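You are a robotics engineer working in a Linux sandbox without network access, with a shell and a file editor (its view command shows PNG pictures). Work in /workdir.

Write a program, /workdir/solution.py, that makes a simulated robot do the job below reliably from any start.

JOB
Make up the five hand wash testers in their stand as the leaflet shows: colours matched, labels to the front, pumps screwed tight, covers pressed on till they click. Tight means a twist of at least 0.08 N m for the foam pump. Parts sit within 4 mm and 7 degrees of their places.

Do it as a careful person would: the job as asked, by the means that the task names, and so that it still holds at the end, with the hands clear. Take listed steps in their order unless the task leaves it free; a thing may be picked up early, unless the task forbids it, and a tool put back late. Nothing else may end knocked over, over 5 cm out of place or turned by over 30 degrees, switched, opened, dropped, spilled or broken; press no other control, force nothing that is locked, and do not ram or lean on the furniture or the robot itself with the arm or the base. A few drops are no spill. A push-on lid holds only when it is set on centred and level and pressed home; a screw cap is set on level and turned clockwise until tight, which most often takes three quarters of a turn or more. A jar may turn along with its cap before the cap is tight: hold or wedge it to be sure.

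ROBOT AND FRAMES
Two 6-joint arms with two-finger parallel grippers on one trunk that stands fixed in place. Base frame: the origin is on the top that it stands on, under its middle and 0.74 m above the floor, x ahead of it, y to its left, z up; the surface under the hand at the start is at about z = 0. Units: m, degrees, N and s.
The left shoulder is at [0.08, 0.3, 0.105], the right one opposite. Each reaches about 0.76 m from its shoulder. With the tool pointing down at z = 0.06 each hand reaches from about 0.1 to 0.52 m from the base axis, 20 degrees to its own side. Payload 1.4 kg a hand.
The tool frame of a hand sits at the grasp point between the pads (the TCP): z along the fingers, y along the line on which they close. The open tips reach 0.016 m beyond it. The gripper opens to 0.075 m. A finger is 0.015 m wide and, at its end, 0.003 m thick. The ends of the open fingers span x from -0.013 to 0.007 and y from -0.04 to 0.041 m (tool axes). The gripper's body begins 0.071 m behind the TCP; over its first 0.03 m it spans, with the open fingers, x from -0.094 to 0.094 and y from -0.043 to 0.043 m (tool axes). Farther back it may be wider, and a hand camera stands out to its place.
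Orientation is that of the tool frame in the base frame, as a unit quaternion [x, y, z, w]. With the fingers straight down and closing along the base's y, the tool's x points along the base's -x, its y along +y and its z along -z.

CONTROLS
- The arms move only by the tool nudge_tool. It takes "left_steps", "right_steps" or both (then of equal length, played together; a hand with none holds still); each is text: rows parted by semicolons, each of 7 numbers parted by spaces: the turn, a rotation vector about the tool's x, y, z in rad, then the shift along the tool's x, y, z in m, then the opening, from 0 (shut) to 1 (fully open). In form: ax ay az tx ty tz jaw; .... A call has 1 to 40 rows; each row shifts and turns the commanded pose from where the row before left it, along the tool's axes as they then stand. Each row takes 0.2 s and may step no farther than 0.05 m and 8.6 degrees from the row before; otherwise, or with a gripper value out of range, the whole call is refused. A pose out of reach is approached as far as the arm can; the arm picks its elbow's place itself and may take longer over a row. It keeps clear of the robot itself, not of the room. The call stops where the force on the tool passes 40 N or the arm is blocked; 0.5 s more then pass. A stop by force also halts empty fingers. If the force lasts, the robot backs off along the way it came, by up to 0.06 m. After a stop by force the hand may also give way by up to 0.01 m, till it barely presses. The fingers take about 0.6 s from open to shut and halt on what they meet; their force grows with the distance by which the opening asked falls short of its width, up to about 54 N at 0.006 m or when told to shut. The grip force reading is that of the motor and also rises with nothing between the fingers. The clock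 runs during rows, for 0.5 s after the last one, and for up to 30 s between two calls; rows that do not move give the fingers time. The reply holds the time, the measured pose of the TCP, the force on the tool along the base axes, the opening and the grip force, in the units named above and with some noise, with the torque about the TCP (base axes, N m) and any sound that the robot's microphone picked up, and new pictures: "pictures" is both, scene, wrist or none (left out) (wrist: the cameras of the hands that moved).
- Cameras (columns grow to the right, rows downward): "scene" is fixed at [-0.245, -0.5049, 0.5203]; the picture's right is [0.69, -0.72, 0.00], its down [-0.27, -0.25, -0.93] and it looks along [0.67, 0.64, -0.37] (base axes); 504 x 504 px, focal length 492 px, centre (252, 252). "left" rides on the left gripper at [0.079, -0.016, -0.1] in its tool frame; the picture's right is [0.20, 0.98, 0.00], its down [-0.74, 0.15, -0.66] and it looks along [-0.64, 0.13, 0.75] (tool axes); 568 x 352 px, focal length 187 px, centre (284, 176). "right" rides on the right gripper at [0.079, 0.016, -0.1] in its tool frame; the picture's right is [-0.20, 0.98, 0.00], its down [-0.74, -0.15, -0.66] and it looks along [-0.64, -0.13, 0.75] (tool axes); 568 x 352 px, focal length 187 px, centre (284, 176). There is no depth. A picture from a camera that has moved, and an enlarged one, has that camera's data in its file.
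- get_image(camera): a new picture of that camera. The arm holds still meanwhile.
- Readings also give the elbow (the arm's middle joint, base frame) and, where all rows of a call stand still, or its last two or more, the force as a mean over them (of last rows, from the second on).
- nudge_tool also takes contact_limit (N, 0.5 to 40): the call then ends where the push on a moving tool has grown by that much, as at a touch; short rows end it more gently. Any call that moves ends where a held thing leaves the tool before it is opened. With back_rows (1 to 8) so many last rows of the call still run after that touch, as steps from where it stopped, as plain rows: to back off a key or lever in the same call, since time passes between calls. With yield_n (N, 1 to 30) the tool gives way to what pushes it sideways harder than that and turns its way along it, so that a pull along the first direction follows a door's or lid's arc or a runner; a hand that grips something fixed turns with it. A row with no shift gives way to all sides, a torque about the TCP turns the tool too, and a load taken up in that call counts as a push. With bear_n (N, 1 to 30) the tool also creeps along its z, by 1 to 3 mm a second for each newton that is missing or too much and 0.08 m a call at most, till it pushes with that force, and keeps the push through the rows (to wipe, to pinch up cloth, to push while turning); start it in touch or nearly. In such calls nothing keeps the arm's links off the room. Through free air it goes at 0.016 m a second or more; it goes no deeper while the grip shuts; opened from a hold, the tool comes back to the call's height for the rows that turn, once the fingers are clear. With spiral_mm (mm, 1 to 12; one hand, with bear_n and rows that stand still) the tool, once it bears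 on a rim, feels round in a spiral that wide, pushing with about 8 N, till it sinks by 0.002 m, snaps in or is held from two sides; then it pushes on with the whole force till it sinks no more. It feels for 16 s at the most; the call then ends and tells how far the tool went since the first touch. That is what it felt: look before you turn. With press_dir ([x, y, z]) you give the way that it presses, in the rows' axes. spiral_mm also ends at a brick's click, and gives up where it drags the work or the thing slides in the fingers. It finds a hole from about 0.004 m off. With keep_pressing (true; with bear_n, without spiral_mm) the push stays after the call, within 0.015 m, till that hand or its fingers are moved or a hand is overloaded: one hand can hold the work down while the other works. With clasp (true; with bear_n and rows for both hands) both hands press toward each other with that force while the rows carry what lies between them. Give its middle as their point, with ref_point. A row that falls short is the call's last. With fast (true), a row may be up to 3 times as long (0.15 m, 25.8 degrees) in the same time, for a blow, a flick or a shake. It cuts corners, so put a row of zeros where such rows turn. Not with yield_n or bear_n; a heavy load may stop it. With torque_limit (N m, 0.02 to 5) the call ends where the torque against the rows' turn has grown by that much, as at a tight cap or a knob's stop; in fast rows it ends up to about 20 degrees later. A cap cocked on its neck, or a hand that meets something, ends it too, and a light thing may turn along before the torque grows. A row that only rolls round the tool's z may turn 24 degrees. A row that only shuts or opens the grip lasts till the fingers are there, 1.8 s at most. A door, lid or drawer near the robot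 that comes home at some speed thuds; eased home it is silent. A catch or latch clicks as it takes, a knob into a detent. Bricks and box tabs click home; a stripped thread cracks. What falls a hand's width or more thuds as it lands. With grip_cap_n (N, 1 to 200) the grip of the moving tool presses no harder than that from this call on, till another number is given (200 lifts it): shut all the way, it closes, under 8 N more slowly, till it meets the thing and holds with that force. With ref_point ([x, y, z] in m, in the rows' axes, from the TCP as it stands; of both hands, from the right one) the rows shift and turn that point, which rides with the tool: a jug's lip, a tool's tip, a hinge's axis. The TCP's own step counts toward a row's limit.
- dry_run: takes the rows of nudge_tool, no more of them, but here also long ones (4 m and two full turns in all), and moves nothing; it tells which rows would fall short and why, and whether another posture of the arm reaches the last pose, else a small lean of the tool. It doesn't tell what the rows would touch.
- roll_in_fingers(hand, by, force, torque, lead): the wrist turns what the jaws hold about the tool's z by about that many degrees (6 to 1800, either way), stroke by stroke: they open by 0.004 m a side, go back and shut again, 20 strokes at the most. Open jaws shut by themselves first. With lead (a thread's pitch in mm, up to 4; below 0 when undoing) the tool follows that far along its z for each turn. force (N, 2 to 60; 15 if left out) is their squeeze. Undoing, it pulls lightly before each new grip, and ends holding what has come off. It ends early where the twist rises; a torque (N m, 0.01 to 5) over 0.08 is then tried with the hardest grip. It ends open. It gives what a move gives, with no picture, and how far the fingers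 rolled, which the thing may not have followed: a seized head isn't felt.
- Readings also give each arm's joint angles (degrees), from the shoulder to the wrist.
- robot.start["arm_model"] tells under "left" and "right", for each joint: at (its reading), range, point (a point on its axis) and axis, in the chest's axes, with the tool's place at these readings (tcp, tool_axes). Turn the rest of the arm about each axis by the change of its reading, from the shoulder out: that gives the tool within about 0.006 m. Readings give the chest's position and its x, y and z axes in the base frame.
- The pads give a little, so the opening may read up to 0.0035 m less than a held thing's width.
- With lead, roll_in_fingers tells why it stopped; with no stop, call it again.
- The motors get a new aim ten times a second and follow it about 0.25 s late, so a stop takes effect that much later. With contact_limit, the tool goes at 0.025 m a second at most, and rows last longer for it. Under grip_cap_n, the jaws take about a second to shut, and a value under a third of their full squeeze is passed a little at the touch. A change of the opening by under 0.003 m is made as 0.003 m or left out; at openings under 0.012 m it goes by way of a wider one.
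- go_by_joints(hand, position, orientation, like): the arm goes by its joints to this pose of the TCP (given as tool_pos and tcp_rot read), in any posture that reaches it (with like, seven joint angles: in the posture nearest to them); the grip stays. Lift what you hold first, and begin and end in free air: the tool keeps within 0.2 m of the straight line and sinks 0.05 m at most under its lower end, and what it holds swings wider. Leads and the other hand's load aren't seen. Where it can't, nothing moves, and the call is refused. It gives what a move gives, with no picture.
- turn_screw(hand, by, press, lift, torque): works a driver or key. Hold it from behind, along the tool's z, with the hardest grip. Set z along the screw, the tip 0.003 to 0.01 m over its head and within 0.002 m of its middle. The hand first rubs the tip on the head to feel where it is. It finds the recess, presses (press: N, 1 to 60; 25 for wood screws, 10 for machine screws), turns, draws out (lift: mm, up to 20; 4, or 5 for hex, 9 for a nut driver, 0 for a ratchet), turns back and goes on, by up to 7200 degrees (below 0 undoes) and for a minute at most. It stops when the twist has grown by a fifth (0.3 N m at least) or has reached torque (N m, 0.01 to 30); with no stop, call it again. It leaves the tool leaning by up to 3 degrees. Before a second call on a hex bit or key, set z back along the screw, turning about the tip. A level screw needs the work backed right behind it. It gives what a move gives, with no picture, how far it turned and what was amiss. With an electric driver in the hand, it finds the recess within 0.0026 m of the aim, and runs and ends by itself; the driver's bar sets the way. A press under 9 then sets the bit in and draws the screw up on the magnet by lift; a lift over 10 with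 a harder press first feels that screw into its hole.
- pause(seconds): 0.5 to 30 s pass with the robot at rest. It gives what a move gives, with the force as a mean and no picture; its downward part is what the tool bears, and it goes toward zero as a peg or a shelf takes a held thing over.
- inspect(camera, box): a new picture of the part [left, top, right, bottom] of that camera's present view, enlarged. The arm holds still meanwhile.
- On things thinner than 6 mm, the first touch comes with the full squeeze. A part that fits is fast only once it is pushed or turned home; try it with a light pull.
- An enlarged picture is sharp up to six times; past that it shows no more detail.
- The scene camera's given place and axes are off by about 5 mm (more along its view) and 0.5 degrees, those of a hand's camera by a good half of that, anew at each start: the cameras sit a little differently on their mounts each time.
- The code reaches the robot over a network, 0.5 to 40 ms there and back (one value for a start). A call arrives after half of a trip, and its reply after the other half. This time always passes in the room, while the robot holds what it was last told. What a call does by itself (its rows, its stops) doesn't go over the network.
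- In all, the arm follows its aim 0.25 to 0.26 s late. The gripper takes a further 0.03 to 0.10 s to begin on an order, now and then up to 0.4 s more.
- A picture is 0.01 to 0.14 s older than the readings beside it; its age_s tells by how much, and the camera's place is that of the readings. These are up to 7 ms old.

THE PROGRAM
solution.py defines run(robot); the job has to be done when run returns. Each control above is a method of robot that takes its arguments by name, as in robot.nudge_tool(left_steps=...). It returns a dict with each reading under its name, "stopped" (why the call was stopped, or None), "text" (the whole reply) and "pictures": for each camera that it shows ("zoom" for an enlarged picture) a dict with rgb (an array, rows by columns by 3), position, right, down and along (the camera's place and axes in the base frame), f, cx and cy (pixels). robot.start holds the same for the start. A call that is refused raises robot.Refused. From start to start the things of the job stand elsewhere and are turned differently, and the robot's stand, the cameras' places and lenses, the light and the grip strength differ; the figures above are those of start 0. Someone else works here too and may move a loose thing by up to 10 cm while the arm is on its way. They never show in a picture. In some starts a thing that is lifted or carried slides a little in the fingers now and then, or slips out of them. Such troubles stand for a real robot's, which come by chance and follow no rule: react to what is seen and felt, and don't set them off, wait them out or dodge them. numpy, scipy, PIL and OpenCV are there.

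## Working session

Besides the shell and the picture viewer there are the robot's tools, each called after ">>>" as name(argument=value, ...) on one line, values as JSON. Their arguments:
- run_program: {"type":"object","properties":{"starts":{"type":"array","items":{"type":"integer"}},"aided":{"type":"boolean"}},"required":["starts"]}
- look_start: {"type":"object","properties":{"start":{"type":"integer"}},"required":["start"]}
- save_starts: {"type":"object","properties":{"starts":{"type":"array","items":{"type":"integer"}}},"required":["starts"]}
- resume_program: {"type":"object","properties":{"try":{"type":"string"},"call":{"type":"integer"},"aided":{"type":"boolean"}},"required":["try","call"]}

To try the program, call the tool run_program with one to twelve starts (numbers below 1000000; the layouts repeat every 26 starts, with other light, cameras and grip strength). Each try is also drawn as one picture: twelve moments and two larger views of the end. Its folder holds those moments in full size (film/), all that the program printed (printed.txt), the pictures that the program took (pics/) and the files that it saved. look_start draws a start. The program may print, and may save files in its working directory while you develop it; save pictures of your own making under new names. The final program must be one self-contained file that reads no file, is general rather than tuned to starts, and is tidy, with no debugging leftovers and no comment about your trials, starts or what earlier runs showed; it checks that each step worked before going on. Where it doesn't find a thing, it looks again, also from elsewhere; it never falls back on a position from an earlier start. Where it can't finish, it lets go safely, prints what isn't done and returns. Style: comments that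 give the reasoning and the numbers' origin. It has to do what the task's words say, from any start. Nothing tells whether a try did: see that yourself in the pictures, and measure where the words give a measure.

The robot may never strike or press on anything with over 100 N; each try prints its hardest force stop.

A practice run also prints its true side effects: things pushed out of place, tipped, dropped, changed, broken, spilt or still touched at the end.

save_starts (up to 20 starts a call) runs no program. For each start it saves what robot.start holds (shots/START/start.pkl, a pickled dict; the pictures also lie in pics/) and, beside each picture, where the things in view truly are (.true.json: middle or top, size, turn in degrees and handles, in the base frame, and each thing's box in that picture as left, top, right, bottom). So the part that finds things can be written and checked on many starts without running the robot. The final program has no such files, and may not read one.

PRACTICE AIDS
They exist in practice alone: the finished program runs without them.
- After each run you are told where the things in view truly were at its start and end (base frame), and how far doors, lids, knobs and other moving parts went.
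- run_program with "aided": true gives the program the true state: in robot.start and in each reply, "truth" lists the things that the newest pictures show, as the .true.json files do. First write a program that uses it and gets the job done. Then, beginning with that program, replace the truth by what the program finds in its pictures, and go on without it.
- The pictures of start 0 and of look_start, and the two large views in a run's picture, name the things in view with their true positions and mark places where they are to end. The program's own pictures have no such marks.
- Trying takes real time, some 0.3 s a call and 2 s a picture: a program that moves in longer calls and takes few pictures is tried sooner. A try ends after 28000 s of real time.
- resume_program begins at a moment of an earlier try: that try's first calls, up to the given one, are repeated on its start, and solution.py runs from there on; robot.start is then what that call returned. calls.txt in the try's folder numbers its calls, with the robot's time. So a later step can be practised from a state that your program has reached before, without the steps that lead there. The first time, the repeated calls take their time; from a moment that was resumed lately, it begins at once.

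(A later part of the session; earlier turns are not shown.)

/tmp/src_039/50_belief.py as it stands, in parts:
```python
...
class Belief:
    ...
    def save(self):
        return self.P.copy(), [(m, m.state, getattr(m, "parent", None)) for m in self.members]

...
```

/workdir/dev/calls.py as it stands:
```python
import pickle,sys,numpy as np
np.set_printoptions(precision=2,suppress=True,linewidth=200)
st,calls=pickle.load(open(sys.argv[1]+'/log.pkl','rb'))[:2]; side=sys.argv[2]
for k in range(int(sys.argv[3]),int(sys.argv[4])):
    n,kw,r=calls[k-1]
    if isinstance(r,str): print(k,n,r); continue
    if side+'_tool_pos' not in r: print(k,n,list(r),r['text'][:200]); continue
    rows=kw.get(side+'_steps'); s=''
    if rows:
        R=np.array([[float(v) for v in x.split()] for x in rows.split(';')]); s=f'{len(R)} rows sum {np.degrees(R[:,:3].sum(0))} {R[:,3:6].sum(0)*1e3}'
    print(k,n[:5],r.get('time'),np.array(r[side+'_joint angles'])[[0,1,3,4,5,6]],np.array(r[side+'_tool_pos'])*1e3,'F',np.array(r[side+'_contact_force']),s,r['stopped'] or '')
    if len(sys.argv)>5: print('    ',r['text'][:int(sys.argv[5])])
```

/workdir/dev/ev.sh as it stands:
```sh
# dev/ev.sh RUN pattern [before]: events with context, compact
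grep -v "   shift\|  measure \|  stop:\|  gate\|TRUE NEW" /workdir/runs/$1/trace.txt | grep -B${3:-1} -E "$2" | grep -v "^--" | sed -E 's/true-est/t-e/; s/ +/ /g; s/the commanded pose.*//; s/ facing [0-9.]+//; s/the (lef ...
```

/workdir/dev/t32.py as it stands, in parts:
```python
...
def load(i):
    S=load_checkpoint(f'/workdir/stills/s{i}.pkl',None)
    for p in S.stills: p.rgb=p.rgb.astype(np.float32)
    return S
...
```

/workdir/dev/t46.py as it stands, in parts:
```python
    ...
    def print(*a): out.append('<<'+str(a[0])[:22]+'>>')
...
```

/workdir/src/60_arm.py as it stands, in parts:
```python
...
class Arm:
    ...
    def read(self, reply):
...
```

View /workdir/runs/039_start123/film.png

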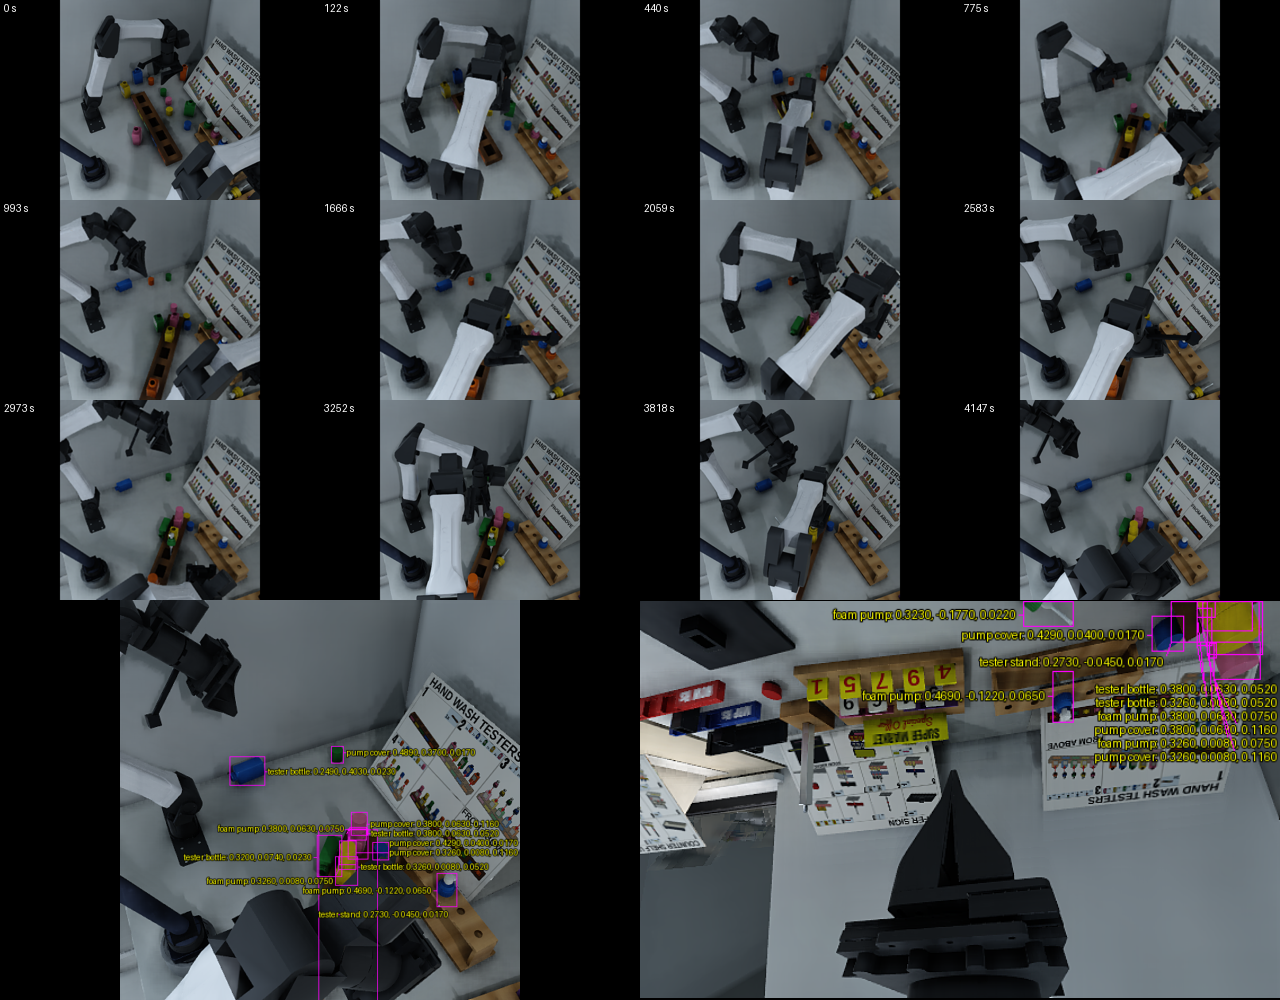

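```bash
cd /workdir && awk '$1+0>=400 && $1+0<=545' runs/039_start123/trace.txt | sed -E 's/true-est/t-e/; s/ +/ /g' | cut -c1-170; python3 dev/calls.py runs/039_start123 right 305 345 | cut -c1-170
```

```text
 403s c294 TAKE green bottle right cost 4.8 w 32 tilt 40 lean 90 facing 5.6 [286.9, -125.9, 22.9] t-e [-1.4, -0.8, 0.1] z0.023 yaw-90.0 tilt90
 412s c296 shift left [178.0, 30.0, 272.8]
 426s c312 held 31.7 share 0.73 -0.3 0.0 0.6 / 0.9 -0.5 1.0 t-e [-1.7, -2.3, 0.2] z0.04 yaw132.0 tilt90
 426s c312 to home tilt 50
 431s c314 shift left [279.2, 299.7, 272.2]
 446s c327 gate 33.0 OK n 2 -1.5 -0.3 31.1 / 0.1 0.4 0.3 t-e [-2.8, -4.9, 0.4] z0.083 yaw-89.0 tilt3
 448s c329 slid 1.8 0.2 2.0 / 0.2 2.9 -0.5 share 0.4 t-e [-2.7, -4.4, 2.8] z0.07 yaw-89.0 tilt2
 448s c329 gate 14.0 OK n 0 1.4 0.8 15.8 / -2.0 -1.0 0.3 t-e [-2.7, -4.4, 2.8] z0.07 yaw-89.0 tilt2
 451s c331 slid -19.4 -0.4 19.7 / 0.4 79.4 1.9 share 0.53 t-e [-2.7, -23.8, -6.2] z0.056 yaw-90.0 tilt1
 451s c331 gate 0.0 CAUGHT n 0 0.2 -22.6 45.8 / -79.0 0.7 -0.4 t-e [-2.7, -23.8, -6.2] z0.056 yaw-90.0 tilt1
 454s c333 to ('stopover', [232.0, -176.0, 23.0], 90) tilt 40
 461s c335 shift left [182.6, 29.7, 266.6]
 465s c339 TRUE NEW tester stand [265.0, -38.0, 17.0] -132.0 0
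 465s c339 TRUE NEW tester bottle [144.0, -95.0, 44.0] 50.0 0
 465s c339 TRUE NEW tester bottle [316.0, 18.0, 52.0] -131.0 0
 465s c339 TRUE NEW pump cover [413.0, 166.0, 17.0] 133.0 0
 465s c339 TRUE NEW pump cover [435.0, 89.0, 17.0] 150.0 0
 465s c342 slid 16.6 -0.1 -22.4 / 0.1 -82.1 -1.3 share 0.56 t-e [-1.8, -2.6, -1.4] z0.063 yaw-178.0 tilt8
 465s c342 to home tilt 48
 473s c344 shift left [280.9, 300.4, 271.9]
 478s c348 RELOCATE stand 0.0 False
 478s c348 MOVED yellow cover False 0.0 0.0 0.0 / 0.0 0.0 0.0 [26. 0.] t-e [26.4, 7.6, -0.1] z0.017 yaw133.0 tilt0
 481s c351 slid 0.0 0.0 0.0 / 0.0 0.0 0.0 share 0.0 t-e [-1.3, -5.3, -2.7] z0.083 yaw-89.0 tilt1
 481s c351 gate 33.0 CAUGHT n 0 -0.9 1.6 34.3 / 0.3 0.1 0.1 t-e [-1.3, -5.3, -2.7] z0.083 yaw-89.0 tilt1
 486s c353 slid 0.0 0.0 0.0 / 0.0 0.0 0.0 share 0.0 t-e [-1.0, -5.8, -2.2] z0.089 yaw-89.0 tilt1
 486s c353 to home tilt 48
 492s c356 RELOCATE stand 0.0 False
 496s c361 gate 33.0 OK n 1 -0.4 0.2 32.7 / 0.1 0.0 -0.1 t-e [-2.8, -4.0, -0.2] z0.084 yaw-89.0 tilt1
 499s c363 slid 0.0 0.0 0.0 / 0.0 0.0 0.0 share 0.0 t-e [-3.5, -5.0, -1.1] z0.065 yaw-89.0 tilt1
 499s c363 gate 14.0 OK n 0 0.5 1.3 14.7 / 0.3 -0.1 0.0 t-e [-3.5, -5.0, -1.1] z0.065 yaw-89.0 tilt1
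 504s c365 slid 0.0 0.0 0.0 / 0.0 0.0 0.0 share 0.0 t-e [-3.6, -4.9, -1.4] z0.051 yaw-89.0 tilt1
 504s c365 gate 0.0 OK n 0 0.5 1.1 0.9 / 0.2 -0.1 0.0 t-e [-3.6, -4.9, -1.4] z0.051 yaw-89.0 tilt1
 511s c368 TRUE NEW tester bottle [290.0, 114.0, 44.0] -91.0 0
 511s c368 measure green bottle -7.2 lean 1 share 0.73 twist 0.01 t-e [-1.7, -3.0, -0.3] z0.044 yaw-91.0 tilt0
 511s c371 RELOCATE stand 0.0 False
 511s c371 MOVED pink cover False 0.0 0.0 0.0 / 0.0 0.0 0.0 [21. 0.] t-e [31.8, -87.2, -0.0] z0.017 yaw150.0 tilt0
 516s c373 shift right [379.0, -166.2, 364.3]
 521s c376 RELOCATE stand 0.06 False
 526s c379 RELOCATE stand 0.02 False
 540s c385 LOOKED ROUND from 368 ['yellow cover'] [] [('yellow cover', True, [436.8, 91.8, -0.0], 0, 't-e [-1.8, -2.8, -0.1] z0.017 yaw150.0 tilt0')]
 540s c385 TAKE orange bottle left cost 4.9 w 22 tilt 30 lean 0 facing 44.0 [568.7, 347.0, -0.4] t-e [-3.0, -2.9, 1.2] z0.044 yaw48.0 tilt0
305 inspect ['stopped', 'text', '4.63 times; it has an f, cx and cy of its own', 'truth', 'pictures'] 4.63 times; it has an f, cx and cy of its own
306 inspect ['stopped', 'text', '4.31 times; it has an f, cx and cy of its own', 'truth', 'pictures'] 4.31 times; it has an f, cx and cy of its own
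307 nudge 422.0 [ -8.5   2.2 142.2  39.1  48.1  79.1] [ 282.1 -188.5   36.4] F [-1.2  0.5 -0.9] 5 rows sum [0.41 0.12 0.08] [-0.8   1.04 18.55] 
308 get_image ['stopped', 'text', 'taken', 'truth', 'pictures'] taken
309 nudge 424.8 [ -8.3   2.2 142.2  39.2  48.1  79. ] [ 281.5 -187.9   36.6] F [ 0.9 -1.1 -0.5] 5 rows sum [0. 0. 0.] [0. 0. 0.] 
310 nudge 426.5 [ -8.3  -1.1 140.3  43.8  48.5  79.2] [ 282.1 -188.4   53.6] F [-1.4  0.4  1. ] 5 rows sum [-0.04 -0.2   0.01] [ 11.68   1.14 -14.09] 
311 inspect ['stopped', 'text', '2.21 times; it has an f, cx and cy of its own', 'truth', 'pictures'] 2.21 times; it has an f, cx and cy of its own
312 inspect ['stopped', 'text', '5.98 times; it has an f, cx and cy of its own', 'truth', 'pictures'] 5.98 times; it has an f, cx and cy of its own
313 dry_run ['stopped', 'text', 'every row is in reach', 'truth', 'pictures'] every row is in reach
314 nudge 431.0 [ -8.4  -1.1 140.3  43.8  48.5  79.3] [ 282.4 -188.9   53.7] F [-0.5 -0.6 -0.9]  
315 get_image ['stopped', 'text', 'taken', 'truth', 'pictures'] taken
316 dry_run ['stopped', 'text', 'every row is in reach', 'truth', 'pictures'] every row is in reach
317 nudge 437.9 [ 54.5  12.   98.8  21.4  61.1 -24.8] [279.5 118.2 149.3] F [-0.3  0.5 -0.5] 31 rows sum [ -12.74  -10.73 -178.61] [ 55.17 201.9  139.7 ] 
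318 get_image ['stopped', 'text', 'taken', 'truth', 'pictures'] taken
319 inspect ['stopped', 'text', '1.45 times; it has an f, cx and cy of its own', 'truth', 'pictures'] 1.45 times; it has an f, cx and cy of its own
320 nudge 440.5 [ 55.2  14.6 102.5  17.8  62.3 -25. ] [276.5 117.8 111.8] F [ 1.9  1.6 -0.8] 8 rows sum [-0.17  2.06  0.34] [24.69  0.71 22.07] 
321 inspect ['stopped', 'text', '1.69 times; it has an f, cx and cy of its own', 'truth', 'pictures'] 1.69 times; it has an f, cx and cy of its own
322 nudge 442.1 [ 55.3  14.8 101.5  18.6  61.8 -25. ] [275.4 119.8 115.2] F [1.8 1.5 0.1] 4 rows sum [-0.   -0.12 -0.06] [-2.56 -0.17 -0.58] 
323 inspect ['stopped', 'text', '1.66 times; it has an f, cx and cy of its own', 'truth', 'pictures'] 1.66 times; it has an f, cx and cy of its own
324 nudge 444.0 [ 55.   14.8 102.1  17.9  62.1 -24.8] [277.8 118.3 112.7] F [2.6 2.4 0. ] 4 rows sum [ 0.44 -0.34  0.09] [ 0.33 -2.3  -1.58] 
325 inspect ['stopped', 'text', '1.69 times; it has an f, cx and cy of its own', 'truth', 'pictures'] 1.69 times; it has an f, cx and cy of its own
326 nudge 446.0 [ 55.   14.6 102.2  17.6  61.4 -24.9] [276.6 119.6 114.4] F [-1.4 -2.4 -2.3] 4 rows sum [-0.48 -0.62 -0.26] [-2.19  2.66  0.32] 
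327 inspect ['stopped', 'text', '1.68 times; it has an f, cx and cy of its own', 'truth', 'pictures'] 1.68 times; it has an f, cx and cy of its own
328 nudge 448.5 [ 55.3  15.2 105.   13.   62.1 -24.8] [277.6 122.3 101.7] F [ 0.1  0.1 -1.1] 6 rows sum [ 0.35  0.48 -0.  ] [15.33 -0.41 12.11] 
329 inspect ['stopped', 'text', '1.79 times; it has an f, cx and cy of its own', 'truth', 'pictures'] 1.79 times; it has an f, cx and cy of its own
330 nudge 451.0 [ 54.   15.2 109.9   6.3  59.8 -23.8] [279.3 118.5  87.7] F [-1.3 -1.2 -1.3] 5 rows sum [-0.21 -2.91  0.63] [10.16 -1.6   4.21] 
331 inspect ['stopped', 'text', '2.13 times; it has an f, cx and cy of its own', 'truth', 'pictures'] 2.13 times; it has an f, cx and cy of its own
332 nudge 453.8 [ 54.1  15.3 110.3   5.7  60.  -23.9] [279.1 119.1  85.8] F [-2.8 -2.3 -1.8] 4 rows sum [-0.01 -0.34 -0.41] [-0.62 -0.06  0.91] 
333 inspect ['stopped', 'text', '2.19 times; it has an f, cx and cy of its own', 'truth', 'pictures'] 2.19 times; it has an f, cx and cy of its own
334 dry_run ['stopped', 'text', 'every row is in reach', 'truth', 'pictures'] every row is in reach
335 nudge 460.6 [ 54.1  15.3 110.3   5.7  59.9 -23.9] [279.5 118.9  86. ] F [-1.4 -1.4 -0.7]  
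336 get_image ['stopped', 'text', 'taken', 'truth', 'pictures'] taken
337 dry_run ['stopped', 'text', 'every row is in reach', 'truth', 'pictures'] every row is in reach
338 nudge 465.4 [ 47.7 -37.9 144.7  37.6 114.6  40.4] [ 240.1 -165.9   88.1] F [-1.7 -0.2 -2.4] 17 rows sum [57.37  3.78 69.72] [ 143.52 -138.19 -172.85] 
339 get_image ['stopped', 'text', 'taken', 'truth', 'pictures'] taken
340 inspect ['stopped', 'text', '2.57 times; it has an f, cx and cy of its own', 'truth', 'pictures'] 2.57 times; it has an f, cx and cy of its own
341 inspect ['stopped', 'text', '6.04 times; it has an f, cx and cy of its own', 'truth', 'pictures'] 6.04 times; it has an f, cx and cy of its own
342 inspect ['stopped', 'text', '6.00 times; it has an f, cx and cy of its own', 'truth', 'pictures'] 6.00 times; it has an f, cx and cy of its own
343 dry_run ['stopped', 'text', 'every row is in reach', 'truth', 'pictures'] every row is in reach
344 nudge 473.1 [ 47.7 -38.  144.7  37.6 114.5  40.3] [ 240.  -165.9   88.2] F [-1.1  0.1 -1.5]  
```

```bash
cd /workdir && python3 dev/calls.py runs/039_start123 right 668 800 | grep -E "nudge|go_by" | cut -c1-150 | awk 'NR<=12 || NR>=34' | head -50
```

```text
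668 nudge 875.3 [69.6 -6.6 77.7 75.  92.7  9.5] [165.1 -18.7 279.2] F [-0.2  0.1 -0.2]  
671 nudge 879.3 [ 16.7 -14.  136.8  14.7 110.1   4.4] [ 380.5 -260.6   78.4] F [-1.7 -0.2  0. ] 16 rows sum [50.12 -5.82 37.03] [ 100.36 -336.    207.
675 nudge 881.7 [ 12.7  -5.4 137.9   4.8 107.3   1. ] [ 404.5 -272.4   45.8] F [1.1 0.8 0.1] 6 rows sum [-0.25  0.   -0.69] [ 3.48 -2.93 40.34] 
679 nudge 885.2 [ 11.5  -0.7 136.5   0.1 107.    0.1] [ 423.9 -275.    37.6] F [2.1 0.7 0.8] 5 rows sum [ 0.36 -0.28  0.28] [-0.81 -2.1  19.83] 
681 nudge 886.8 [ 11.6  -1.  136.8  -0.1 106.9   0.3] [ 422.5 -274.4   37.2] F [0.5 0.5 1.4] 4 rows sum [-0.27  0.42 -0.02] [ 3.1   2.25 -1.18] 
682 nudge 888.1 [ 11.7  -1.  137.   -0.4 107.1   0.3] [ 422.7 -274.9   37.3] F [-1.   0.8  0.8] 4 rows sum [0.09 0.35 0.11] [ 2.18 -0.79 -0.16] 
683 nudge 890.0 [ 16.6 -13.8 136.9  14.4 110.2   4.3] [ 381.2 -261.3   77.9] F [-0.2 -0.2 -0.1] 7 rows sum [ 0.09 -0.58  0.22] [ -6.94   3.13 -59.62] 
685 nudge 894.1 [ 16.4 -13.8 137.5  14.9 109.6   4.5] [ 376.6 -261.5   72.8] F [-1.4 -0.7 -0.8] 4 rows sum [-0.37  1.08 -0.18] [ 5.14  1.39 -0.45] 
689 nudge 896.6 [ 13.2  -5.4 138.2   5.  107.9   1.5] [ 401.7 -271.3   43.3] F [-2.6 -0.9 -1.3] 6 rows sum [ 0.46 -0.24 -0.32] [ 0.99 -5.8  39.85] 
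693 nudge 900.0 [ 12.   -1.  136.6   0.6 107.4   0.9] [ 421.2 -273.3   37.2] F [ 0.7 -1.  -0.1] 5 rows sum [ 0.16 -0.01  0.52] [-0.43  0.83 19.64] 
695 nudge 901.5 [ 12.   -1.  136.7   0.6 107.5   1.2] [ 421.3 -273.7   37.3] F [-0.2  0.3  0.6] 4 rows sum [0.03 0.62 0.28] [ 3.45  0.27 -0.12] 
696 nudge 902.9 [ 12.1  -1.  136.8   0.3 107.6   1.2] [ 421.4 -273.2   37. ] F [-1.1 -0.4  3.5] 4 rows sum [ 0.01  0.31 -0.03] [ 1.92  0.1  -0.06] 
740 nudge 953.9 [  2.7  -2.  129.9  17.4  89.5   3.4] [ 401.4 -279.6   43.5] F [-2.5  1.   3.9] 5 rows sum [0.23 0.   0.43] [ 0.98 -0.12 19.95] 
742 nudge 955.5 [  2.7  -1.5 129.2  18.1  89.5   3.3] [ 401.7 -279.8   43. ] F [-3.5  1.   5.7] 4 rows sum [0.13 0.77 0.14] [ 3.48 -1.05  2.06] 
743 nudge 956.8 [  2.7  -1.3 129.2  17.7  89.5   3.3] [ 402.8 -279.6   42.8] F [-5.7  0.7  5.9] 4 rows sum [-0.    0.3  -0.03] [1.26 0.03 1.61] 
744 nudge 958.7 [  3.1 -11.  126.8  31.1  89.5   4. ] [ 369.9 -278.6   86.1] F [-0.8 -0.7 -0.2] 7 rows sum [-0.04 -1.04  0.03] [ -9.73   2.88 -63.66] 
746 nudge 962.6 [  3.1  -9.4 126.8  31.1  89.1   3.7] [ 369.2 -277.8   78.3] F [-0.1  0.9 -1. ] 4 rows sum [-0.2   1.43 -0.05] [6.31 0.8  5.93] 
749 nudge 964.8 [  2.6  -2.7 129.2  21.6  89.    3.1] [ 389.7 -280.3   44.2] F [ 0.4 -0.4  0. ] 6 rows sum [ 0.16 -0.09 -0.27] [ 1.65 -4.68 39.43] 
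752 nudge 966.7 [  3.2  -1.5 129.5  17.6  90.5   3.6] [ 402.3 -279.6   42.4] F [-3.8  0.5  7.7] 4 rows sum [-0.04 -0.27  0.02] [ 0.5   2.84 17.82] 
754 nudge 968.2 [  2.8  -1.4 129.3  17.8  90.1   3.2] [ 402.2 -281.1   42. ] F [-7.3  0.6  7. ] 4 rows sum [-0.34  0.67  0.12] [ 3.43 -1.12  1.93] 
755 nudge 969.6 [  2.7  -1.4 129.4  17.7  89.9   3.1] [ 402.2 -281.1   42. ] F [-4.  -0.3 11.8] 4 rows sum [-0.29  0.51  0.02] [2.73 1.09 1.52] 
756 nudge 971.5 [  3.2 -10.7 127.5  31.1  89.9   3.6] [ 366.5 -279.8   80.9] F [ 0.2  0.4 -0.1] 7 rows sum [ 0.5  -1.41 -0.13] [-10.7    3.15 -64.98] 
758 nudge 976.2 [ 16.5 -18.  148.    1.6 108.9   0.7] [ 370.9 -263.6   57.8] F [-0.5 -0.6 -0.4] 7 rows sum [ 10.82 -17.81 -10.32] [ 9.67 13.82 21.27] 
759 go_by 979.3 [ 16.5 -18.  148.    1.6 108.9   0.7] [ 370.9 -263.7   57.9] F [ 0.  -0.1  0. ]  
761 nudge 981.3 [  4.8 -29.6 152.9   6.2  90.4   3.9] [ 343.7 -274.    63.4] F [ 1.7 -0.5  0.1] 5 rows sum [-9.53 -0.73 10.93] [ 13.16  -9.38 -23.13] 
762 go_by 984.5 [  4.8 -29.6 152.9   6.2  90.3   4. ] [ 343.6 -274.    63.3] F [ 0.1 -0.2 -0.7]  
764 nudge 986.3 [ 16.9 -17.7 147.5   1.8 109.5   1. ] [ 372.6 -262.1   59.6] F [ 0.2 -0.1 -0.2] 6 rows sum [  9.83   0.38 -11.08] [-15.26  10.16  24.6
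765 go_by 989.7 [ 16.8 -17.7 147.5   1.8 109.4   1. ] [ 372.8 -262.6   59.5] F [ 1.4  2.1 -0.2]  
767 nudge 992.9 [ 1.9 28.  79.8 61.1 87.1  2.8] [ 458.  -276.    76.1] F [-2.9 -0.2 -1.1] 13 rows sum [-13.86  39.07   9.32] [-111.9   -37.03   58.73]
768 go_by 996.0 [ 1.9 28.  79.8 61.1 87.1  2.7] [ 458.2 -276.    76.5] F [ 0.5 -0.7 -0.1]  
770 nudge 998.5 [  3.3  -9.4 127.4  31.1  88.4   3.8] [ 365.9 -274.8   74.3] F [0.3 0.5 0.1] 10 rows sum [ -0.35 -19.79  -1.06] [107.48   1.88 -34.52]
771 go_by 1001.7 [  3.3  -9.4 127.4  31.1  88.5   3.8] [ 365.9 -274.8   74.2] F [-0.6 -0.1  0.1]  
773 nudge 1004.3 [ 1.6 28.5 79.4 60.9 86.6  2.4] [ 460.5 -277.2   75.3] F [ 2.1 -0.2  0.2] 10 rows sum [ 0.05 19.78  1.53] [-103.05   -3.53   41.66] 
774 go_by 1007.4 [ 1.6 28.5 79.4 60.9 86.6  2.4] [ 460.4 -277.2   75.4] F [ 0.  -0.5  0.7]  
776 nudge 1010.5 [  4.5 -29.6 152.8   6.3  90.3   3.9] [ 343.6 -275.8   63.6] F [0.7 0.2 0.5] 13 rows sum [  0.17 -39.55  -2.22] [149.48   5.88 -71.23
777 go_by 1013.9 [  4.5 -29.6 152.9   6.3  90.3   3.9] [ 343.6 -275.9   63.4] F [-0.4 -0.8  0.5]  
779 nudge 1015.6 [ 16.9 -17.5 147.9   1.2 109.7   0.9] [ 372.2 -263.    57.7] F [0.8 0.  0.5] 6 rows sum [  9.62   0.28 -11.24] [-15.29  11.92  24.64]
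780 go_by 1016.8 [ 16.9 -17.5 147.9   1.2 109.8   0.9] [ 372.2 -263.1   57.6] F [ 0.2 -0.1 -0.3]  
782 nudge 1020.6 [ 27.2  28.7  68.3  58.6  64.6 -43.2] [454.4 -48.2 137.1] F [-1.  -0.5  0.6] 16 rows sum [-54.34   4.99 -51.83] [-230.46   96.26   50
783 go_by 1021.4 [ 27.2  28.7  68.3  58.6  64.6 -43.2] [454.3 -48.1 137.1] F [-0.5 -1.4 -0.5]  
784 nudge 1023.3 [ 23.6  28.4  58.2  71.9  62.8 -46.6] [448.7 -77.7 180.8] F [ 0.5 -0.4  1.7] 7 rows sum [-1.5   0.7   1.18] [  2.7   -0.81 -48.19] 
786 nudge 1025.7 [ 16.6  33.3  56.6  80.6  78.2 -46.8] [ 461.5 -177.2  140.9] F [ 0.3 -0.9  0. ] 7 rows sum [ 5.75 18.59 10.25] [ 97.38 -45.08 -12.75]
787 go_by 1026.4 [ 16.6  33.3  56.6  80.7  78.2 -46.8] [ 461.5 -177.3  141. ] F [ 1.  -0.3 -0.3]  
788 nudge 1028.4 [ 15.3  32.2  47.8  83.6  77.1 -48.2] [ 475.4 -180.8  188. ] F [-1.4 -0.8 -3.1] 7 rows sum [ 2.28 -3.3  -0.87] [ -5.65   0.5  -47.91]
790 nudge 1031.0 [ 19.1  34.9  57.8  76.2  57.3 -69.5] [ 466.3 -101.   135.4] F [-2.6 -0.9 -1. ] 8 rows sum [-13.42 -15.7  -24.11] [-60.22  17.12  83.
791 go_by 1034.4 [ 19.   34.9  57.8  76.2  57.3 -69.5] [ 466.5 -101.2  135.4] F [-0.5 -0.2 -0.3]  
793 nudge 1036.9 [ 33.3  35.6  56.   66.8  82.2 -10.5] [443.  -30.5 133.6] F [-2.9 -1.7 -2. ] 10 rows sum [19.19  8.85 42.21] [-56.84  40.98  28.86] 
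794 go_by 1037.7 [ 33.3  35.7  55.9  66.7  82.2 -10.5] [443.7 -29.9 133.9] F [2.6 1.6 1.6]  
795 nudge 1039.6 [ 32.3  38.2  40.8  81.8  81.1 -11.6] [431.7 -44.5 177.7] F [4.8 2.4 3.5] 7 rows sum [-1.31  1.8   0.48] [  0.9    2.74 -46.65] 
797 nudge 1044.6 [16.3 32.7 59.2 76.7 87.6 12.5] [ 453.5 -167.9  135.4] F [-1.9 -0.1 -2. ] 10 rows sum [13.97  5.48 38.87] [  44.06 -123.77    9.37] 
```

```bash
cd /workdir && ls runs/039_start123/pics | awk -F_ '$1>=672 && $1<=682' | grep png; cat dev/r2.py | head -60
```

```text
674_right.png
677_left.png
678_zoom.png
679_zoom.png
681_left.png
682_zoom.png
# replay a run through the current src + dev file; keeps pictures with overlays
exec(open('/workdir/dev/rp.py').read())
import traceback
exec(open('/workdir/dev/log.py').read()); Logged=lambda r:r
for f in sys.argv[2].split(','):
    if f=='own': f=sys.argv[1]+'/solution.py'
    exec(compile(open(f).read(),f,'exec'))
Logged=lambda r:r
R=Replay(sys.argv[1]); R.dump=R.checkpoint=R.save=lambda *a:None; RESUME=R.resumed; R.base=int(RESUME.split('/ck')[-1][:-4]) if RESUME else 0; R.n=lambda:R.k+R.base; R.resume=lambda p:load_checkpoint(p,R)
if 'CK' in os.environ: RESUME=sys.argv[1]+'/ck'+os.environ['CK']+'.pkl'; R.k=int(os.environ['CK'])-R.base
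class Calls:
    def __len__(s): return R.k
    def __getitem__(s,i): return CALLS[i]
SHOTS=[]; SC=int(os.environ.get("SC",1))
_fit=World.fit
def fit(self,*ps):
    r=_fit(self,*ps); globals()['W']=self
    for i,p in enumerate(ps):
        k=R.n()-len(ps)+1+i
        if not WANT or k in WANT: SHOTS.append((k,draw(p,self.known(),self.known(),SC))); PICS[k]=p
    return r
PICS={}; WANT=[int(v) for v in os.environ.get('WANT','').split()]
_shoot=World.shoot
def shoot(*a):
    if WANT and R.n()>=max(WANT): raise End()
    return _shoot(*a)
World.shoot=shoot
World.fit=fit
try: run(R)
except End: print('end of log')
except Exception as e:
    traceback.print_exc(limit=-2); tb=e.__traceback__
    while tb.tb_next: tb=tb.tb_next
    L=tb.tb_frame.f_locals
def show(ks=None,cols=3,w=None):
    d=dict(SHOTS); tile([d[k] if w is None else cv2.resize(d[k],None,fx=w/d[k].shape[0],fy=w/d[k].shape[0],interpolation=cv2.INTER_AREA) for k in ks or sorted(d)],cols)
if len(sys.argv)>3: exec(sys.argv[3])
```

```bash
cd /workdir && cat > dev/t49.py <<'E'
import pickle,sys,numpy as np
exec(open('dev/rp.py').read().split('class Replay')[0]) if 0 else None
np.set_printoptions(precision=2,suppress=True,linewidth=170)
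import glob
for r in sys.argv[1:]:
    M=pickle.load(open(r+'/moves.pkl','rb'))
    S=np.degrees(np.array([m[3] for m in M])); 
    print(r[5:],len(M),'max|sag|',np.abs(S).max(0),'mean',S.mean(0),'sd',S.std(0))
E
python3 dev/t49.py runs/036_start{79,80,81,82,85} runs/039_start{121,123,124,128}; cat dev/rp.py | head -40
```

```text
036_start79 330 max|sag| [0.3  0.57 0.61 0.35 0.43 0.25] mean [-0.03 -0.07 -0.1  -0.08 -0.07  0.03] sd [0.08 0.17 0.17 0.11 0.14 0.09]
036_start80 328 max|sag| [0.43 0.54 1.5  0.79 0.34 0.42] mean [ 0.03  0.05 -0.27  0.07  0.    0.01] sd [0.14 0.14 0.27 0.2  0.14 0.15]
036_start81 333 max|sag| [0.53 0.65 1.5  1.28 1.06 0.59] mean [ 0.04  0.   -0.29  0.13 -0.04 -0.01] sd [0.15 0.19 0.45 0.36 0.21 0.15]
036_start82 484 max|sag| [0.87 0.72 1.29 0.79 0.62 0.7 ] mean [-0.05 -0.08 -0.15  0.05 -0.02 -0.04] sd [0.14 0.2  0.33 0.25 0.1  0.14]
036_start85 384 max|sag| [0.51 0.59 1.1  0.76 0.58 0.34] mean [-0.04  0.02 -0.22  0.11 -0.03 -0.06] sd [0.13 0.23 0.28 0.22 0.12 0.1 ]
039_start121 439 max|sag| [0.32 1.06 1.17 1.5  0.5  0.42] mean [ 0.02 -0.09 -0.01 -0.07  0.06  0.1 ] sd [0.11 0.17 0.21 0.18 0.11 0.09]
039_start123 832 max|sag| [1.1  1.5  1.41 1.4  0.95 0.8 ] mean [ 0.03 -0.04 -0.06  0.02 -0.02  0.08] sd [0.17 0.31 0.34 0.21 0.21 0.22]
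039_start124 470 max|sag| [0.65 1.03 1.44 0.85 0.51 0.62] mean [-0.03 -0.08 -0.01 -0.14 -0.   -0.01] sd [0.15 0.28 0.31 0.2  0.14 0.19]
039_start128 513 max|sag| [0.44 0.69 1.16 0.81 0.44 0.54] mean [ 0.03 -0.06 -0.14 -0.    0.02  0.07] sd [0.14 0.23 0.3  0.23 0.11 0.16]
# offline replay helpers
import pickle,sys,glob,time,os
os.environ["OPENBLAS_NUM_THREADS"]="1"
for f in sorted(glob.glob('/workdir/src/*.py')): exec(compile(open(f).read(),f,'exec'))
np.set_printoptions(precision=2,suppress=True,linewidth=170)
class End(BaseException): pass
class Replay:
    class Refused(Exception): pass
    def __init__(s,d):
        s.d=d; s.start,s.calls,s.resumed=(pickle.load(open(d+'/log.pkl','rb'))+(None,))[:3]; s.k=0; F=iter(sorted((f for f in glob.glob(d+'/pics/*.png') if '/000_' not in f),key=lambda f:int(f.split('/')[-1].split('_')[0])))
        s.files={k+1:{c:next(F,None) for c in sorted(r['pictures'])} for k,(n,kw,r) in enumerate(s.calls) if not isinstance(r,str)}; s.truth=s.start.get('truth'); s.t=0
    def __getattr__(s,name):
        def call(**kw):
            if name=='dry_run' and (s.k>=len(s.calls) or s.calls[s.k][0]!=name): return {'every row is in reach':True}
            while s.k<len(s.calls) and s.calls[s.k][0]!=name: print('   (skip',s.k+1,s.calls[s.k][0],'wanted',name,')'); s.k+=1
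            if s.k>=len(s.calls): raise End()
            n,k0,r=s.calls[s.k]; s.k+=1
            if isinstance(r,str): raise s.Refused(r)
            r=dict(r); s.t=r.get('time',s.t); s.truth=r.get('truth') or s.truth
            r['pictures']={c:dict(p,rgb=cv2.imdecode(p['rgb'],1) if 'rgb' in p else cv2.imread(s.files[s.k][c])[:,:,::-1]) for c,p in r['pictures'].items()}
            return r
        return call
def draw(p,things,blockers,sc=1):
    im=cv2.resize((255*(np.clip(p.rgb,0,255)/255)**.7).astype(np.uint8)[:,:,::-1],None,fx=sc,fy=sc,interpolation=cv2.INTER_CUBIC).copy()
    for o in things:
        for look,X,n in outline(p,o,blockers+p.screens,spacing=5/sc):
            for u in p.project(X)[0]: cv2.circle(im,tuple(np.round(((u+.5)*sc-.5)*16).astype(int)),10,(255,255,0),-1,16,4)
    return im
def tile(ims,cols,out='/workdir/dev/m.png'):
    h=max(i.shape[0] for i in ims);w=max(i.shape[1] for i in ims); ims=[np.pad(i,((0,h-i.shape[0]),(0,w-i.shape[1]),(0,0))) for i in ims]
    ims+=[0*ims[0]]*(-len(ims)%cols); cv2.imwrite(out,np.vstack([np.hstack(ims[k:k+cols]) for k in range(0,len(ims),cols)]))
NAMES={'bottle':'tester bottle','pump':'foam pump','cover':'pump cover','stand':'tester stand'}
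def compare(W,truth):
    # errors after the best planar alignment
    rows=[]
    for t in W.known():
        nm=NAMES.get(t.name.split()[-1]); c=place(t.frame,t.shape.middle); T=[x for x in truth if x['name']==nm]
        if T: x=min(T,key=lambda x:size(x['centre']-c)); rows.append((t,c,np.array(x['centre']),x))
    if len(rows)<3: return 'too few'
    A=np.array([r[1] for r in rows]);B=np.array([r[2] for r in rows]); w=np.ones(len(A))
```

```bash
cd /workdir && cat > dev/t49.py <<'E'
import pickle,sys,numpy as np
np.set_printoptions(precision=1,suppress=True,linewidth=190)
r=sys.argv[1]; M=pickle.load(open(r+'/moves.pkl','rb'))
S=np.degrees(np.array([m[3] for m in M])); k=np.abs(S).max(1).argmax() if len(sys.argv)<3 else int(sys.argv[2]); side=M[k][0]
for i in [i for i in range(max(0,k-22),min(len(M),k+8)) if M[i][0]==side]:
    s,q0,g,sag,free,pace,held,q=M[i]; d=np.degrees
    print(i,s[0],'F' if free else '-','H' if held else '-',d(q).round(0),'mv',d(g-q0),'sag',d(sag),'err',d(g-q))
E
python3 dev/t49.py runs/036_start81;  python3 dev/t49.py runs/036_start80 | tail -18
```

```text
237 r F - [ 51. -28. 109.  45.  55. -20.] mv [ 25.8  26.5  -5.4 -17.5  -2.9  -2.7] sag [-0.5  0.2 -1.4  0.9 -1.1 -0.4] err [ 0.3 -0.1  0.2  0.2  0.6  0. ]
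243 r F - [ 30. -14.  84.  79.  88.   3.] mv [-20.8  14.2 -25.2  33.7  33.4  22.6] sag [-0.4  0.2 -1.4  1.  -0.9 -0.4] err [ 0.2  0.5 -0.4  0.1  0.6  0.1]
258 r F - [-1. -1. 73. 77. 88.  1.] mv [-30.5  13.5 -10.9  -1.9   0.2  -1.5] sag [-0.4  0.4 -1.5  1.  -0.7 -0.4] err [ 0.3  0.7 -0.6  0.3  0.   0.2]
251 r F - [ 25.   8.  76.  56.  38. -47.] mv [ -6.9  23.1 -10.  -20.6 -52.6 -48.1] sag [-0.3  0.4 -1.3  0.6 -0.3 -0.1] err [ 0.1  0.5 -0.9  0.6  0.1  0.2]
266 r F - [ 32. -14.  84.  79.  91.   2.] mv [  6.9 -23.    8.7  21.7  52.5  48.2] sag [-0.2  0.5 -1.5  0.8 -0.3 -0. ] err [-0.1 -0.2  0.7 -0.7  0.2  0. ]
```

```bash
cd /workdir && cat > dev/t49.py <<'E'
import pickle,sys,numpy as np,glob
np.set_printoptions(precision=2,suppress=True,linewidth=190)
d=np.degrees; R=[]
for r in sorted(glob.glob('runs/03[679]_start*')):
    try: M=pickle.load(open(r+'/moves.pkl','rb'))
    except: continue
    for s,q0,g,sag,free,pace,held,q in M:
        if free: R.append(np.r_[s=='left',held,pace,d(q),d(g-q0),d(sag),d(g-q)])
R=np.array(R); q,mv,sag,err=R[:,3:9],R[:,9:15],R[:,15:21],R[:,21:27]; need=err+sag
print(len(R))
for side in (1,0):
  for name,sel in (('long',np.abs(mv).max(1)>12),('mid',(np.abs(mv).max(1)>2)&(np.abs(mv).max(1)<=12)),('short',np.abs(mv).max(1)<=2)):
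    m=sel&(R[:,0]==side); print(side,name,m.sum(),'err sd',err[m].std(0),'need mean',need[m].mean(0),'sd',need[m].std(0))
m=np.abs(mv).max(1)>12
for lo in range(20,160,15):
    k=m&(q[:,2]>=lo)&(q[:,2]<lo+15); print('q3',lo,k.sum(),need[k].mean(0),need[k].std(0))
for lo in range(-45,75,15):
    k=m&(q[:,1]>=lo)&(q[:,1]<lo+15); print('q2',lo,k.sum(),need[k].mean(0),need[k].std(0))
np.save('/tmp/R.npy',R)
E
python3 dev/t49.py
```

```text
5250
1 long 1593 err sd [0.32 0.32 0.42 0.32 0.28 0.28] need mean [-0.01 -0.   -0.14  0.02 -0.01 -0.  ] sd [0.32 0.32 0.44 0.32 0.27 0.29]
1 mid 955 err sd [0.16 0.28 0.31 0.28 0.17 0.18] need mean [ 0.02  0.02 -0.18 -0.02  0.02  0.02] sd [0.17 0.31 0.36 0.33 0.18 0.2 ]
1 short 786 err sd [0.14 0.21 0.25 0.21 0.14 0.14] need mean [-0.   -0.02 -0.15  0.   -0.   -0.01] sd [0.15 0.27 0.3  0.25 0.16 0.17]
0 long 1227 err sd [0.37 0.37 0.48 0.38 0.32 0.32] need mean [-0.02 -0.03 -0.06 -0.04 -0.03  0.03] sd [0.39 0.43 0.6  0.43 0.34 0.35]
0 mid 317 err sd [0.18 0.37 0.35 0.34 0.19 0.21] need mean [-0.01 -0.05 -0.15 -0.03 -0.01  0.04] sd [0.23 0.44 0.48 0.4  0.23 0.29]
0 short 372 err sd [0.13 0.26 0.28 0.3  0.18 0.15] need mean [-0.01 -0.07 -0.04 -0.04 -0.07  0.05] sd [0.22 0.44 0.54 0.46 0.28 0.26]
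q3 20 2 [-0.12 -1.19  1.98 -0.18  0.3   0.02] [0.15 0.62 1.73 0.04 0.17 0.07]
q3 35 25 [-0.04  0.26 -0.46  0.15 -0.01 -0.02] [0.18 0.49 1.02 0.66 0.25 0.22]
q3 50 224 [-0.   -0.06  0.01 -0.06  0.    0.01] [0.18 0.4  0.73 0.45 0.2  0.2 ]
q3 65 683 [-0.01 -0.05 -0.06  0.02 -0.03  0.02] [0.23 0.38 0.58 0.38 0.23 0.24]
q3 80 782 [-0.05  0.03 -0.12 -0.01 -0.03 -0.02] [0.48 0.36 0.5  0.38 0.38 0.4 ]
q3 95 695 [-0.01 -0.04 -0.13 -0.01 -0.01  0.  ] [0.26 0.33 0.38 0.34 0.24 0.28]
q3 110 292 [ 0.06  0.07 -0.16 -0.04  0.05  0.05] [0.46 0.35 0.38 0.35 0.41 0.39]
q3 125 79 [ 0.06 -0.09 -0.1   0.01 -0.02  0.03] [0.25 0.4  0.31 0.35 0.28 0.29]
q3 140 38 [ 0.14 -0.32 -0.01 -0.05 -0.04  0.23] [0.34 0.38 0.32 0.48 0.32 0.48]
q3 155 0 [nan nan nan nan nan nan] [nan nan nan nan nan nan]
q2 -45 265 [-0.05  0.21 -0.14 -0.07 -0.07  0.01] [0.77 0.37 0.45 0.44 0.61 0.57]
q2 -30 406 [-0.02  0.02 -0.14 -0.02 -0.04 -0.  ] [0.31 0.35 0.37 0.33 0.28 0.3 ]
q2 -15 844 [ 0.   -0.06 -0.1   0.02  0.    0.01] [0.24 0.34 0.47 0.34 0.23 0.27]
q2 0 808 [-0.02 -0.09 -0.08  0.   -0.02  0.  ] [0.22 0.33 0.51 0.36 0.2  0.26]
q2 15 331 [-0.01 -0.02 -0.08 -0.   -0.01  0.01] [0.19 0.39 0.66 0.42 0.21 0.22]
q2 30 122 [ 0.    0.05 -0.06 -0.02 -0.01  0.03] [0.15 0.41 0.76 0.47 0.2  0.19]
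q2 45 9 [-0.1   0.05 -0.09  0.15  0.07 -0.05] [0.23 0.9  1.49 0.41 0.16 0.29]
q2 60 0 [nan nan nan nan nan nan] [nan nan nan nan nan nan]/workdir/dev/t49.py:16: RuntimeWarning: Mean of empty slice.
  k=m&(q[:,2]>=lo)&(q[:,2]<lo+15); print('q3',lo,k.sum(),need[k].mean(0),need[k].std(0))
numpy/_core/_methods.py:136: RuntimeWarning: invalid value encountered in divide
  ret = um.true_divide(
numpy/_core/_methods.py:222: RuntimeWarning: Degrees of freedom <= 0 for slice
  ret = _var(a, axis=axis, dtype=dtype, out=out, ddof=ddof,
numpy/_core/_methods.py:180: RuntimeWarning: invalid value encountered in divide
  arrmean = um.true_divide(arrmean, div, out=arrmean,
numpy/_core/_methods.py:211: RuntimeWarning: invalid value encountered in divide
  ret = um.true_divide(
/workdir/dev/t49.py:18: RuntimeWarning: Mean of empty slice.
  k=m&(q[:,1]>=lo)&(q[:,1]<lo+15); print('q2',lo,k.sum(),need[k].mean(0),need[k].std(0))
```

```bash
cd /workdir && python3 - <<'E'
import pickle,numpy as np
st,C,_=pickle.load(open('runs/039_start123/log.pkl','rb'))
for k in (94,759,758):
    n,kw,r=C[k-1]; print(k,n,{a:(b if len(str(b))<60 else '..') for a,b in kw.items()},r['stopped'],'|',[l[:200] for l in r['text'].splitlines() if not l.startswith(('left_','right_','chest'))][:4])
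E
cat > dev/t50.py <<'E'
import pickle,sys,numpy as np
np.set_printoptions(precision=1,suppress=True,linewidth=190)
r=sys.argv[1]; M=pickle.load(open(r+'/moves.pkl','rb')); d=np.degrees
q=np.array([float(v) for v in sys.argv[2].split()]); k=int(np.argmin([np.abs(d(m[-1])-q).sum() for m in M])); side=M[k][0]
for i in [i for i in range(max(0,k-int(sys.argv[3])),min(len(M),k+int(sys.argv[4]))) if M[i][0]==side]:
    s,q0,g,sag,free,pace,held,q=M[i]
    print(i,s[0],'F' if free else '-',d(q).round(0),'mv',d(g-q0),'sag',d(sag),'err',d(g-q))
E
python3 dev/t50.py runs/039_start123 "3.2 -10.7 127.5 31.1 89.9 3.6" 16 6
```

```text
94 nudge_tool {'left_steps': '..', 'pictures': 'none'} stopped in row 7 (left hand): the held thing left the tool; the commanded pose is now the measured one | ['time: 142.6', "left joints allow a turn about the tool's z of: [160.0, -80.0]", 'stopped in row 7 (left hand): the held thing left the tool; the commanded pose is now the measured one']
759 go_by_joints {'hand': 'right', 'position': '..', 'orientation': '..'} None | ['time: 979.3']
758 nudge_tool {'right_steps': '..', 'pictures': 'none'} None | ['time: 976.2', "right joints allow a turn about the tool's z of: [120.0, -120.0]"]
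221 r F [-4. 33. 83. 52. 72. -6.] mv [-0.1 -0.6  0.2 -0.6 -0.6 -0.7] sag [-0.2  0.1  0.3 -0.1 -0.3  0.4] err [-0.1 -0.5 -0.1 -0.  -0.2 -0.2]
222 r F [-4. 33. 83. 52. 71. -6.] mv [-0.1 -0.5 -0.2 -0.  -0.2 -0.2] sag [-0.2 -0.1  0.3 -0.1 -0.4  0.4] err [ 0.1 -0.5  0.3 -0.  -0.1  0.2]
223 r F [-4. 32. 83. 52. 72. -6.] mv [-0.  -0.5  0.4 -0.  -0.1  0.4] sag [-0.2 -0.2  0.3 -0.1 -0.4  0.4] err [ 0.  -0.4 -0.   0.  -0.1 -0.3]
224 r F [-4. 32. 83. 52. 71. -6.] mv [-0.  -0.3 -0.  -0.  -0.1 -0.4] sag [-0.2 -0.3  0.3 -0.1 -0.4  0.3] err [-0.  -0.3 -0.1 -0.1  0.  -0.1]
225 r F [-4. 32. 83. 52. 71. -6.] mv [-0.  -0.3 -0.1 -0.1  0.  -0. ] sag [-0.2 -0.4  0.3 -0.1 -0.4  0.3] err [ 0.1 -0.2  0.2 -0.   0.  -0. ]
226 r F [  2. -12. 128.  30.  88.   2.] mv [  6.5 -43.8  48.7 -26.7  17.2   8.3] sag [-0.2 -0.4  0.3 -0.1 -0.4  0.3] err [ 0.4  0.3  0.   0.2  0.6 -0. ]
227 r F [  3.  -5. 129.  22.  89.   3.] mv [ 0.4  8.   1.1 -7.6  0.9  0.5] sag [-0.  -0.3  0.3 -0.1 -0.2  0.2] err [ 0.1  0.7 -0.5 -0.1  0.2 -0.2]
228 r F [  3.  -2. 130.  17.  89.   3.] mv [ 0.2  4.3  0.3 -4.6  0.4  0.4] sag [-0.  -0.1  0.1 -0.1 -0.1  0.2] err [ 0.1  1.8 -0.1  0.1 -0.1 -0.1]
229 r F [  3.  -1. 129.  18.  89.   3.] mv [-0.   1.8 -0.1  0.2 -0.  -0.1] sag [-0.   0.4  0.1 -0.1 -0.2  0.2] err [-0.   1.3  0.6 -0.5 -0.1  0. ]
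230 r F [  3.  -1. 129.  18.  90.   3.] mv [-0.   1.3  0.6 -0.6 -0.1  0. ] sag [-0.   0.8  0.1 -0.1 -0.2  0.2] err [-0.   1.2  0.6 -0.2 -0.1  0. ]
231 r - [  3. -11. 127.  31.  89.   4.] mv [  0.3 -10.5  -3.1  13.7   0.1   0.3] sag [-0.   1.1  0.3 -0.2 -0.2  0.2] err [-0.1 -0.9 -0.7  0.3  0.1 -0.3]
232 r F [  3.  -9. 127.  31.  89.   4.] mv [ 0.   0.2 -0.2  0.  -0.1 -0.3] sag [-0.   1.1  0.3 -0.2 -0.2  0.2] err [ 0.  -1.3 -0.2  0.1  0.3 -0. ]
233 r F [  3.  -3. 129.  22.  89.   3.] mv [-0.7  5.5  2.2 -9.2  0.1 -0.9] sag [-0.   1.1  0.3 -0.2 -0.2  0.2] err [-0.1 -1.3 -0.1  0.3  0.2 -0.3]
234 r F [  3.  -1. 129.  18.  90.   4.] mv [ 0.5  2.5  0.6 -4.1  0.5  0.3] sag [-0.   0.8  0.3 -0.1 -0.2  0.1] err [-0.1  1.3  0.3 -0.1 -1.  -0.2]
235 r F [  3.  -1. 129.  18.  90.   3.] mv [-0.5  1.4  0.4 -0.1 -1.3 -0.4] sag [-0.1  1.1  0.4 -0.1 -0.5  0. ] err [-0.1  1.2  0.5 -0.3 -0.9  0.1]
236 r F [  3.  -1. 129.  18.  90.   3.] mv [-0.   1.2  0.5 -0.3 -0.9  0.1] sag [-0.1  1.5  0.5 -0.1 -0.7  0. ] err [ 0.1  1.2  0.5 -0.2 -0.7  0.1]
237 r - [  3. -11. 127.  31.  90.   4.] mv [  0.8 -10.5  -3.2  13.7   0.4   0.6] sag [-0.1  1.5  0.7 -0.1 -1.   0. ] err [ 0.3 -1.2 -1.3  0.3  0.4  0.1]
238 r - [ 24.  28.  58.  72.  63. -47.] mv [ -3.4  -1.5 -10.   12.8  -1.   -3.3] sag [-0.1  1.5  0.7 -0.1 -1.   0. ] err [ 0.1 -1.2  0.1 -0.5  0.8  0.1]
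239 r - [ 15.  32.  48.  84.  77. -48.] mv [-1.2 -3.1 -9.2  6.5 -0.2 -1.2] sag [-0.1  1.5  0.7 -0.1 -1.   0. ] err [ 0.2 -2.1 -0.4  3.6  0.9  0.2]
240 r - [ 32.  38.  41.  82.  81. -12.] mv [ -0.9   0.8 -15.2  14.5  -0.3  -0.8] sag [-0.1  1.5  0.7 -0.1 -1.   0. ] err [ 0.1 -1.8  0.1 -0.5  0.7  0.3]
241 r - [16. 33. 48. 83. 87. 12.] mv [  0.1  -1.3 -12.2   9.6  -0.2  -0.1] sag [-0.1  1.5  0.7 -0.1 -1.   0. ] err [ 0.  -1.7 -1.1  2.9  0.7 -0. ]
242 r - [ 19.  20.  71.  67.  65. -38.] mv [-3.3 -2.3 -9.  12.5 -1.  -3. ] sag [-0.1  1.5  0.7 -0.1 -1.   0. ] err [ 0.1 -1.7 -1.1  0.2  1.  -0.1]
```

```bash
cd /workdir && CK=731 WANT="737 738 739 741" python3 dev/r2.py runs/039_start123 own "show(cols=2,w=380)" 2>&1 | tail -5
```

```text
something is in the right hand's way
cpu 6 wall 6
end of log
```

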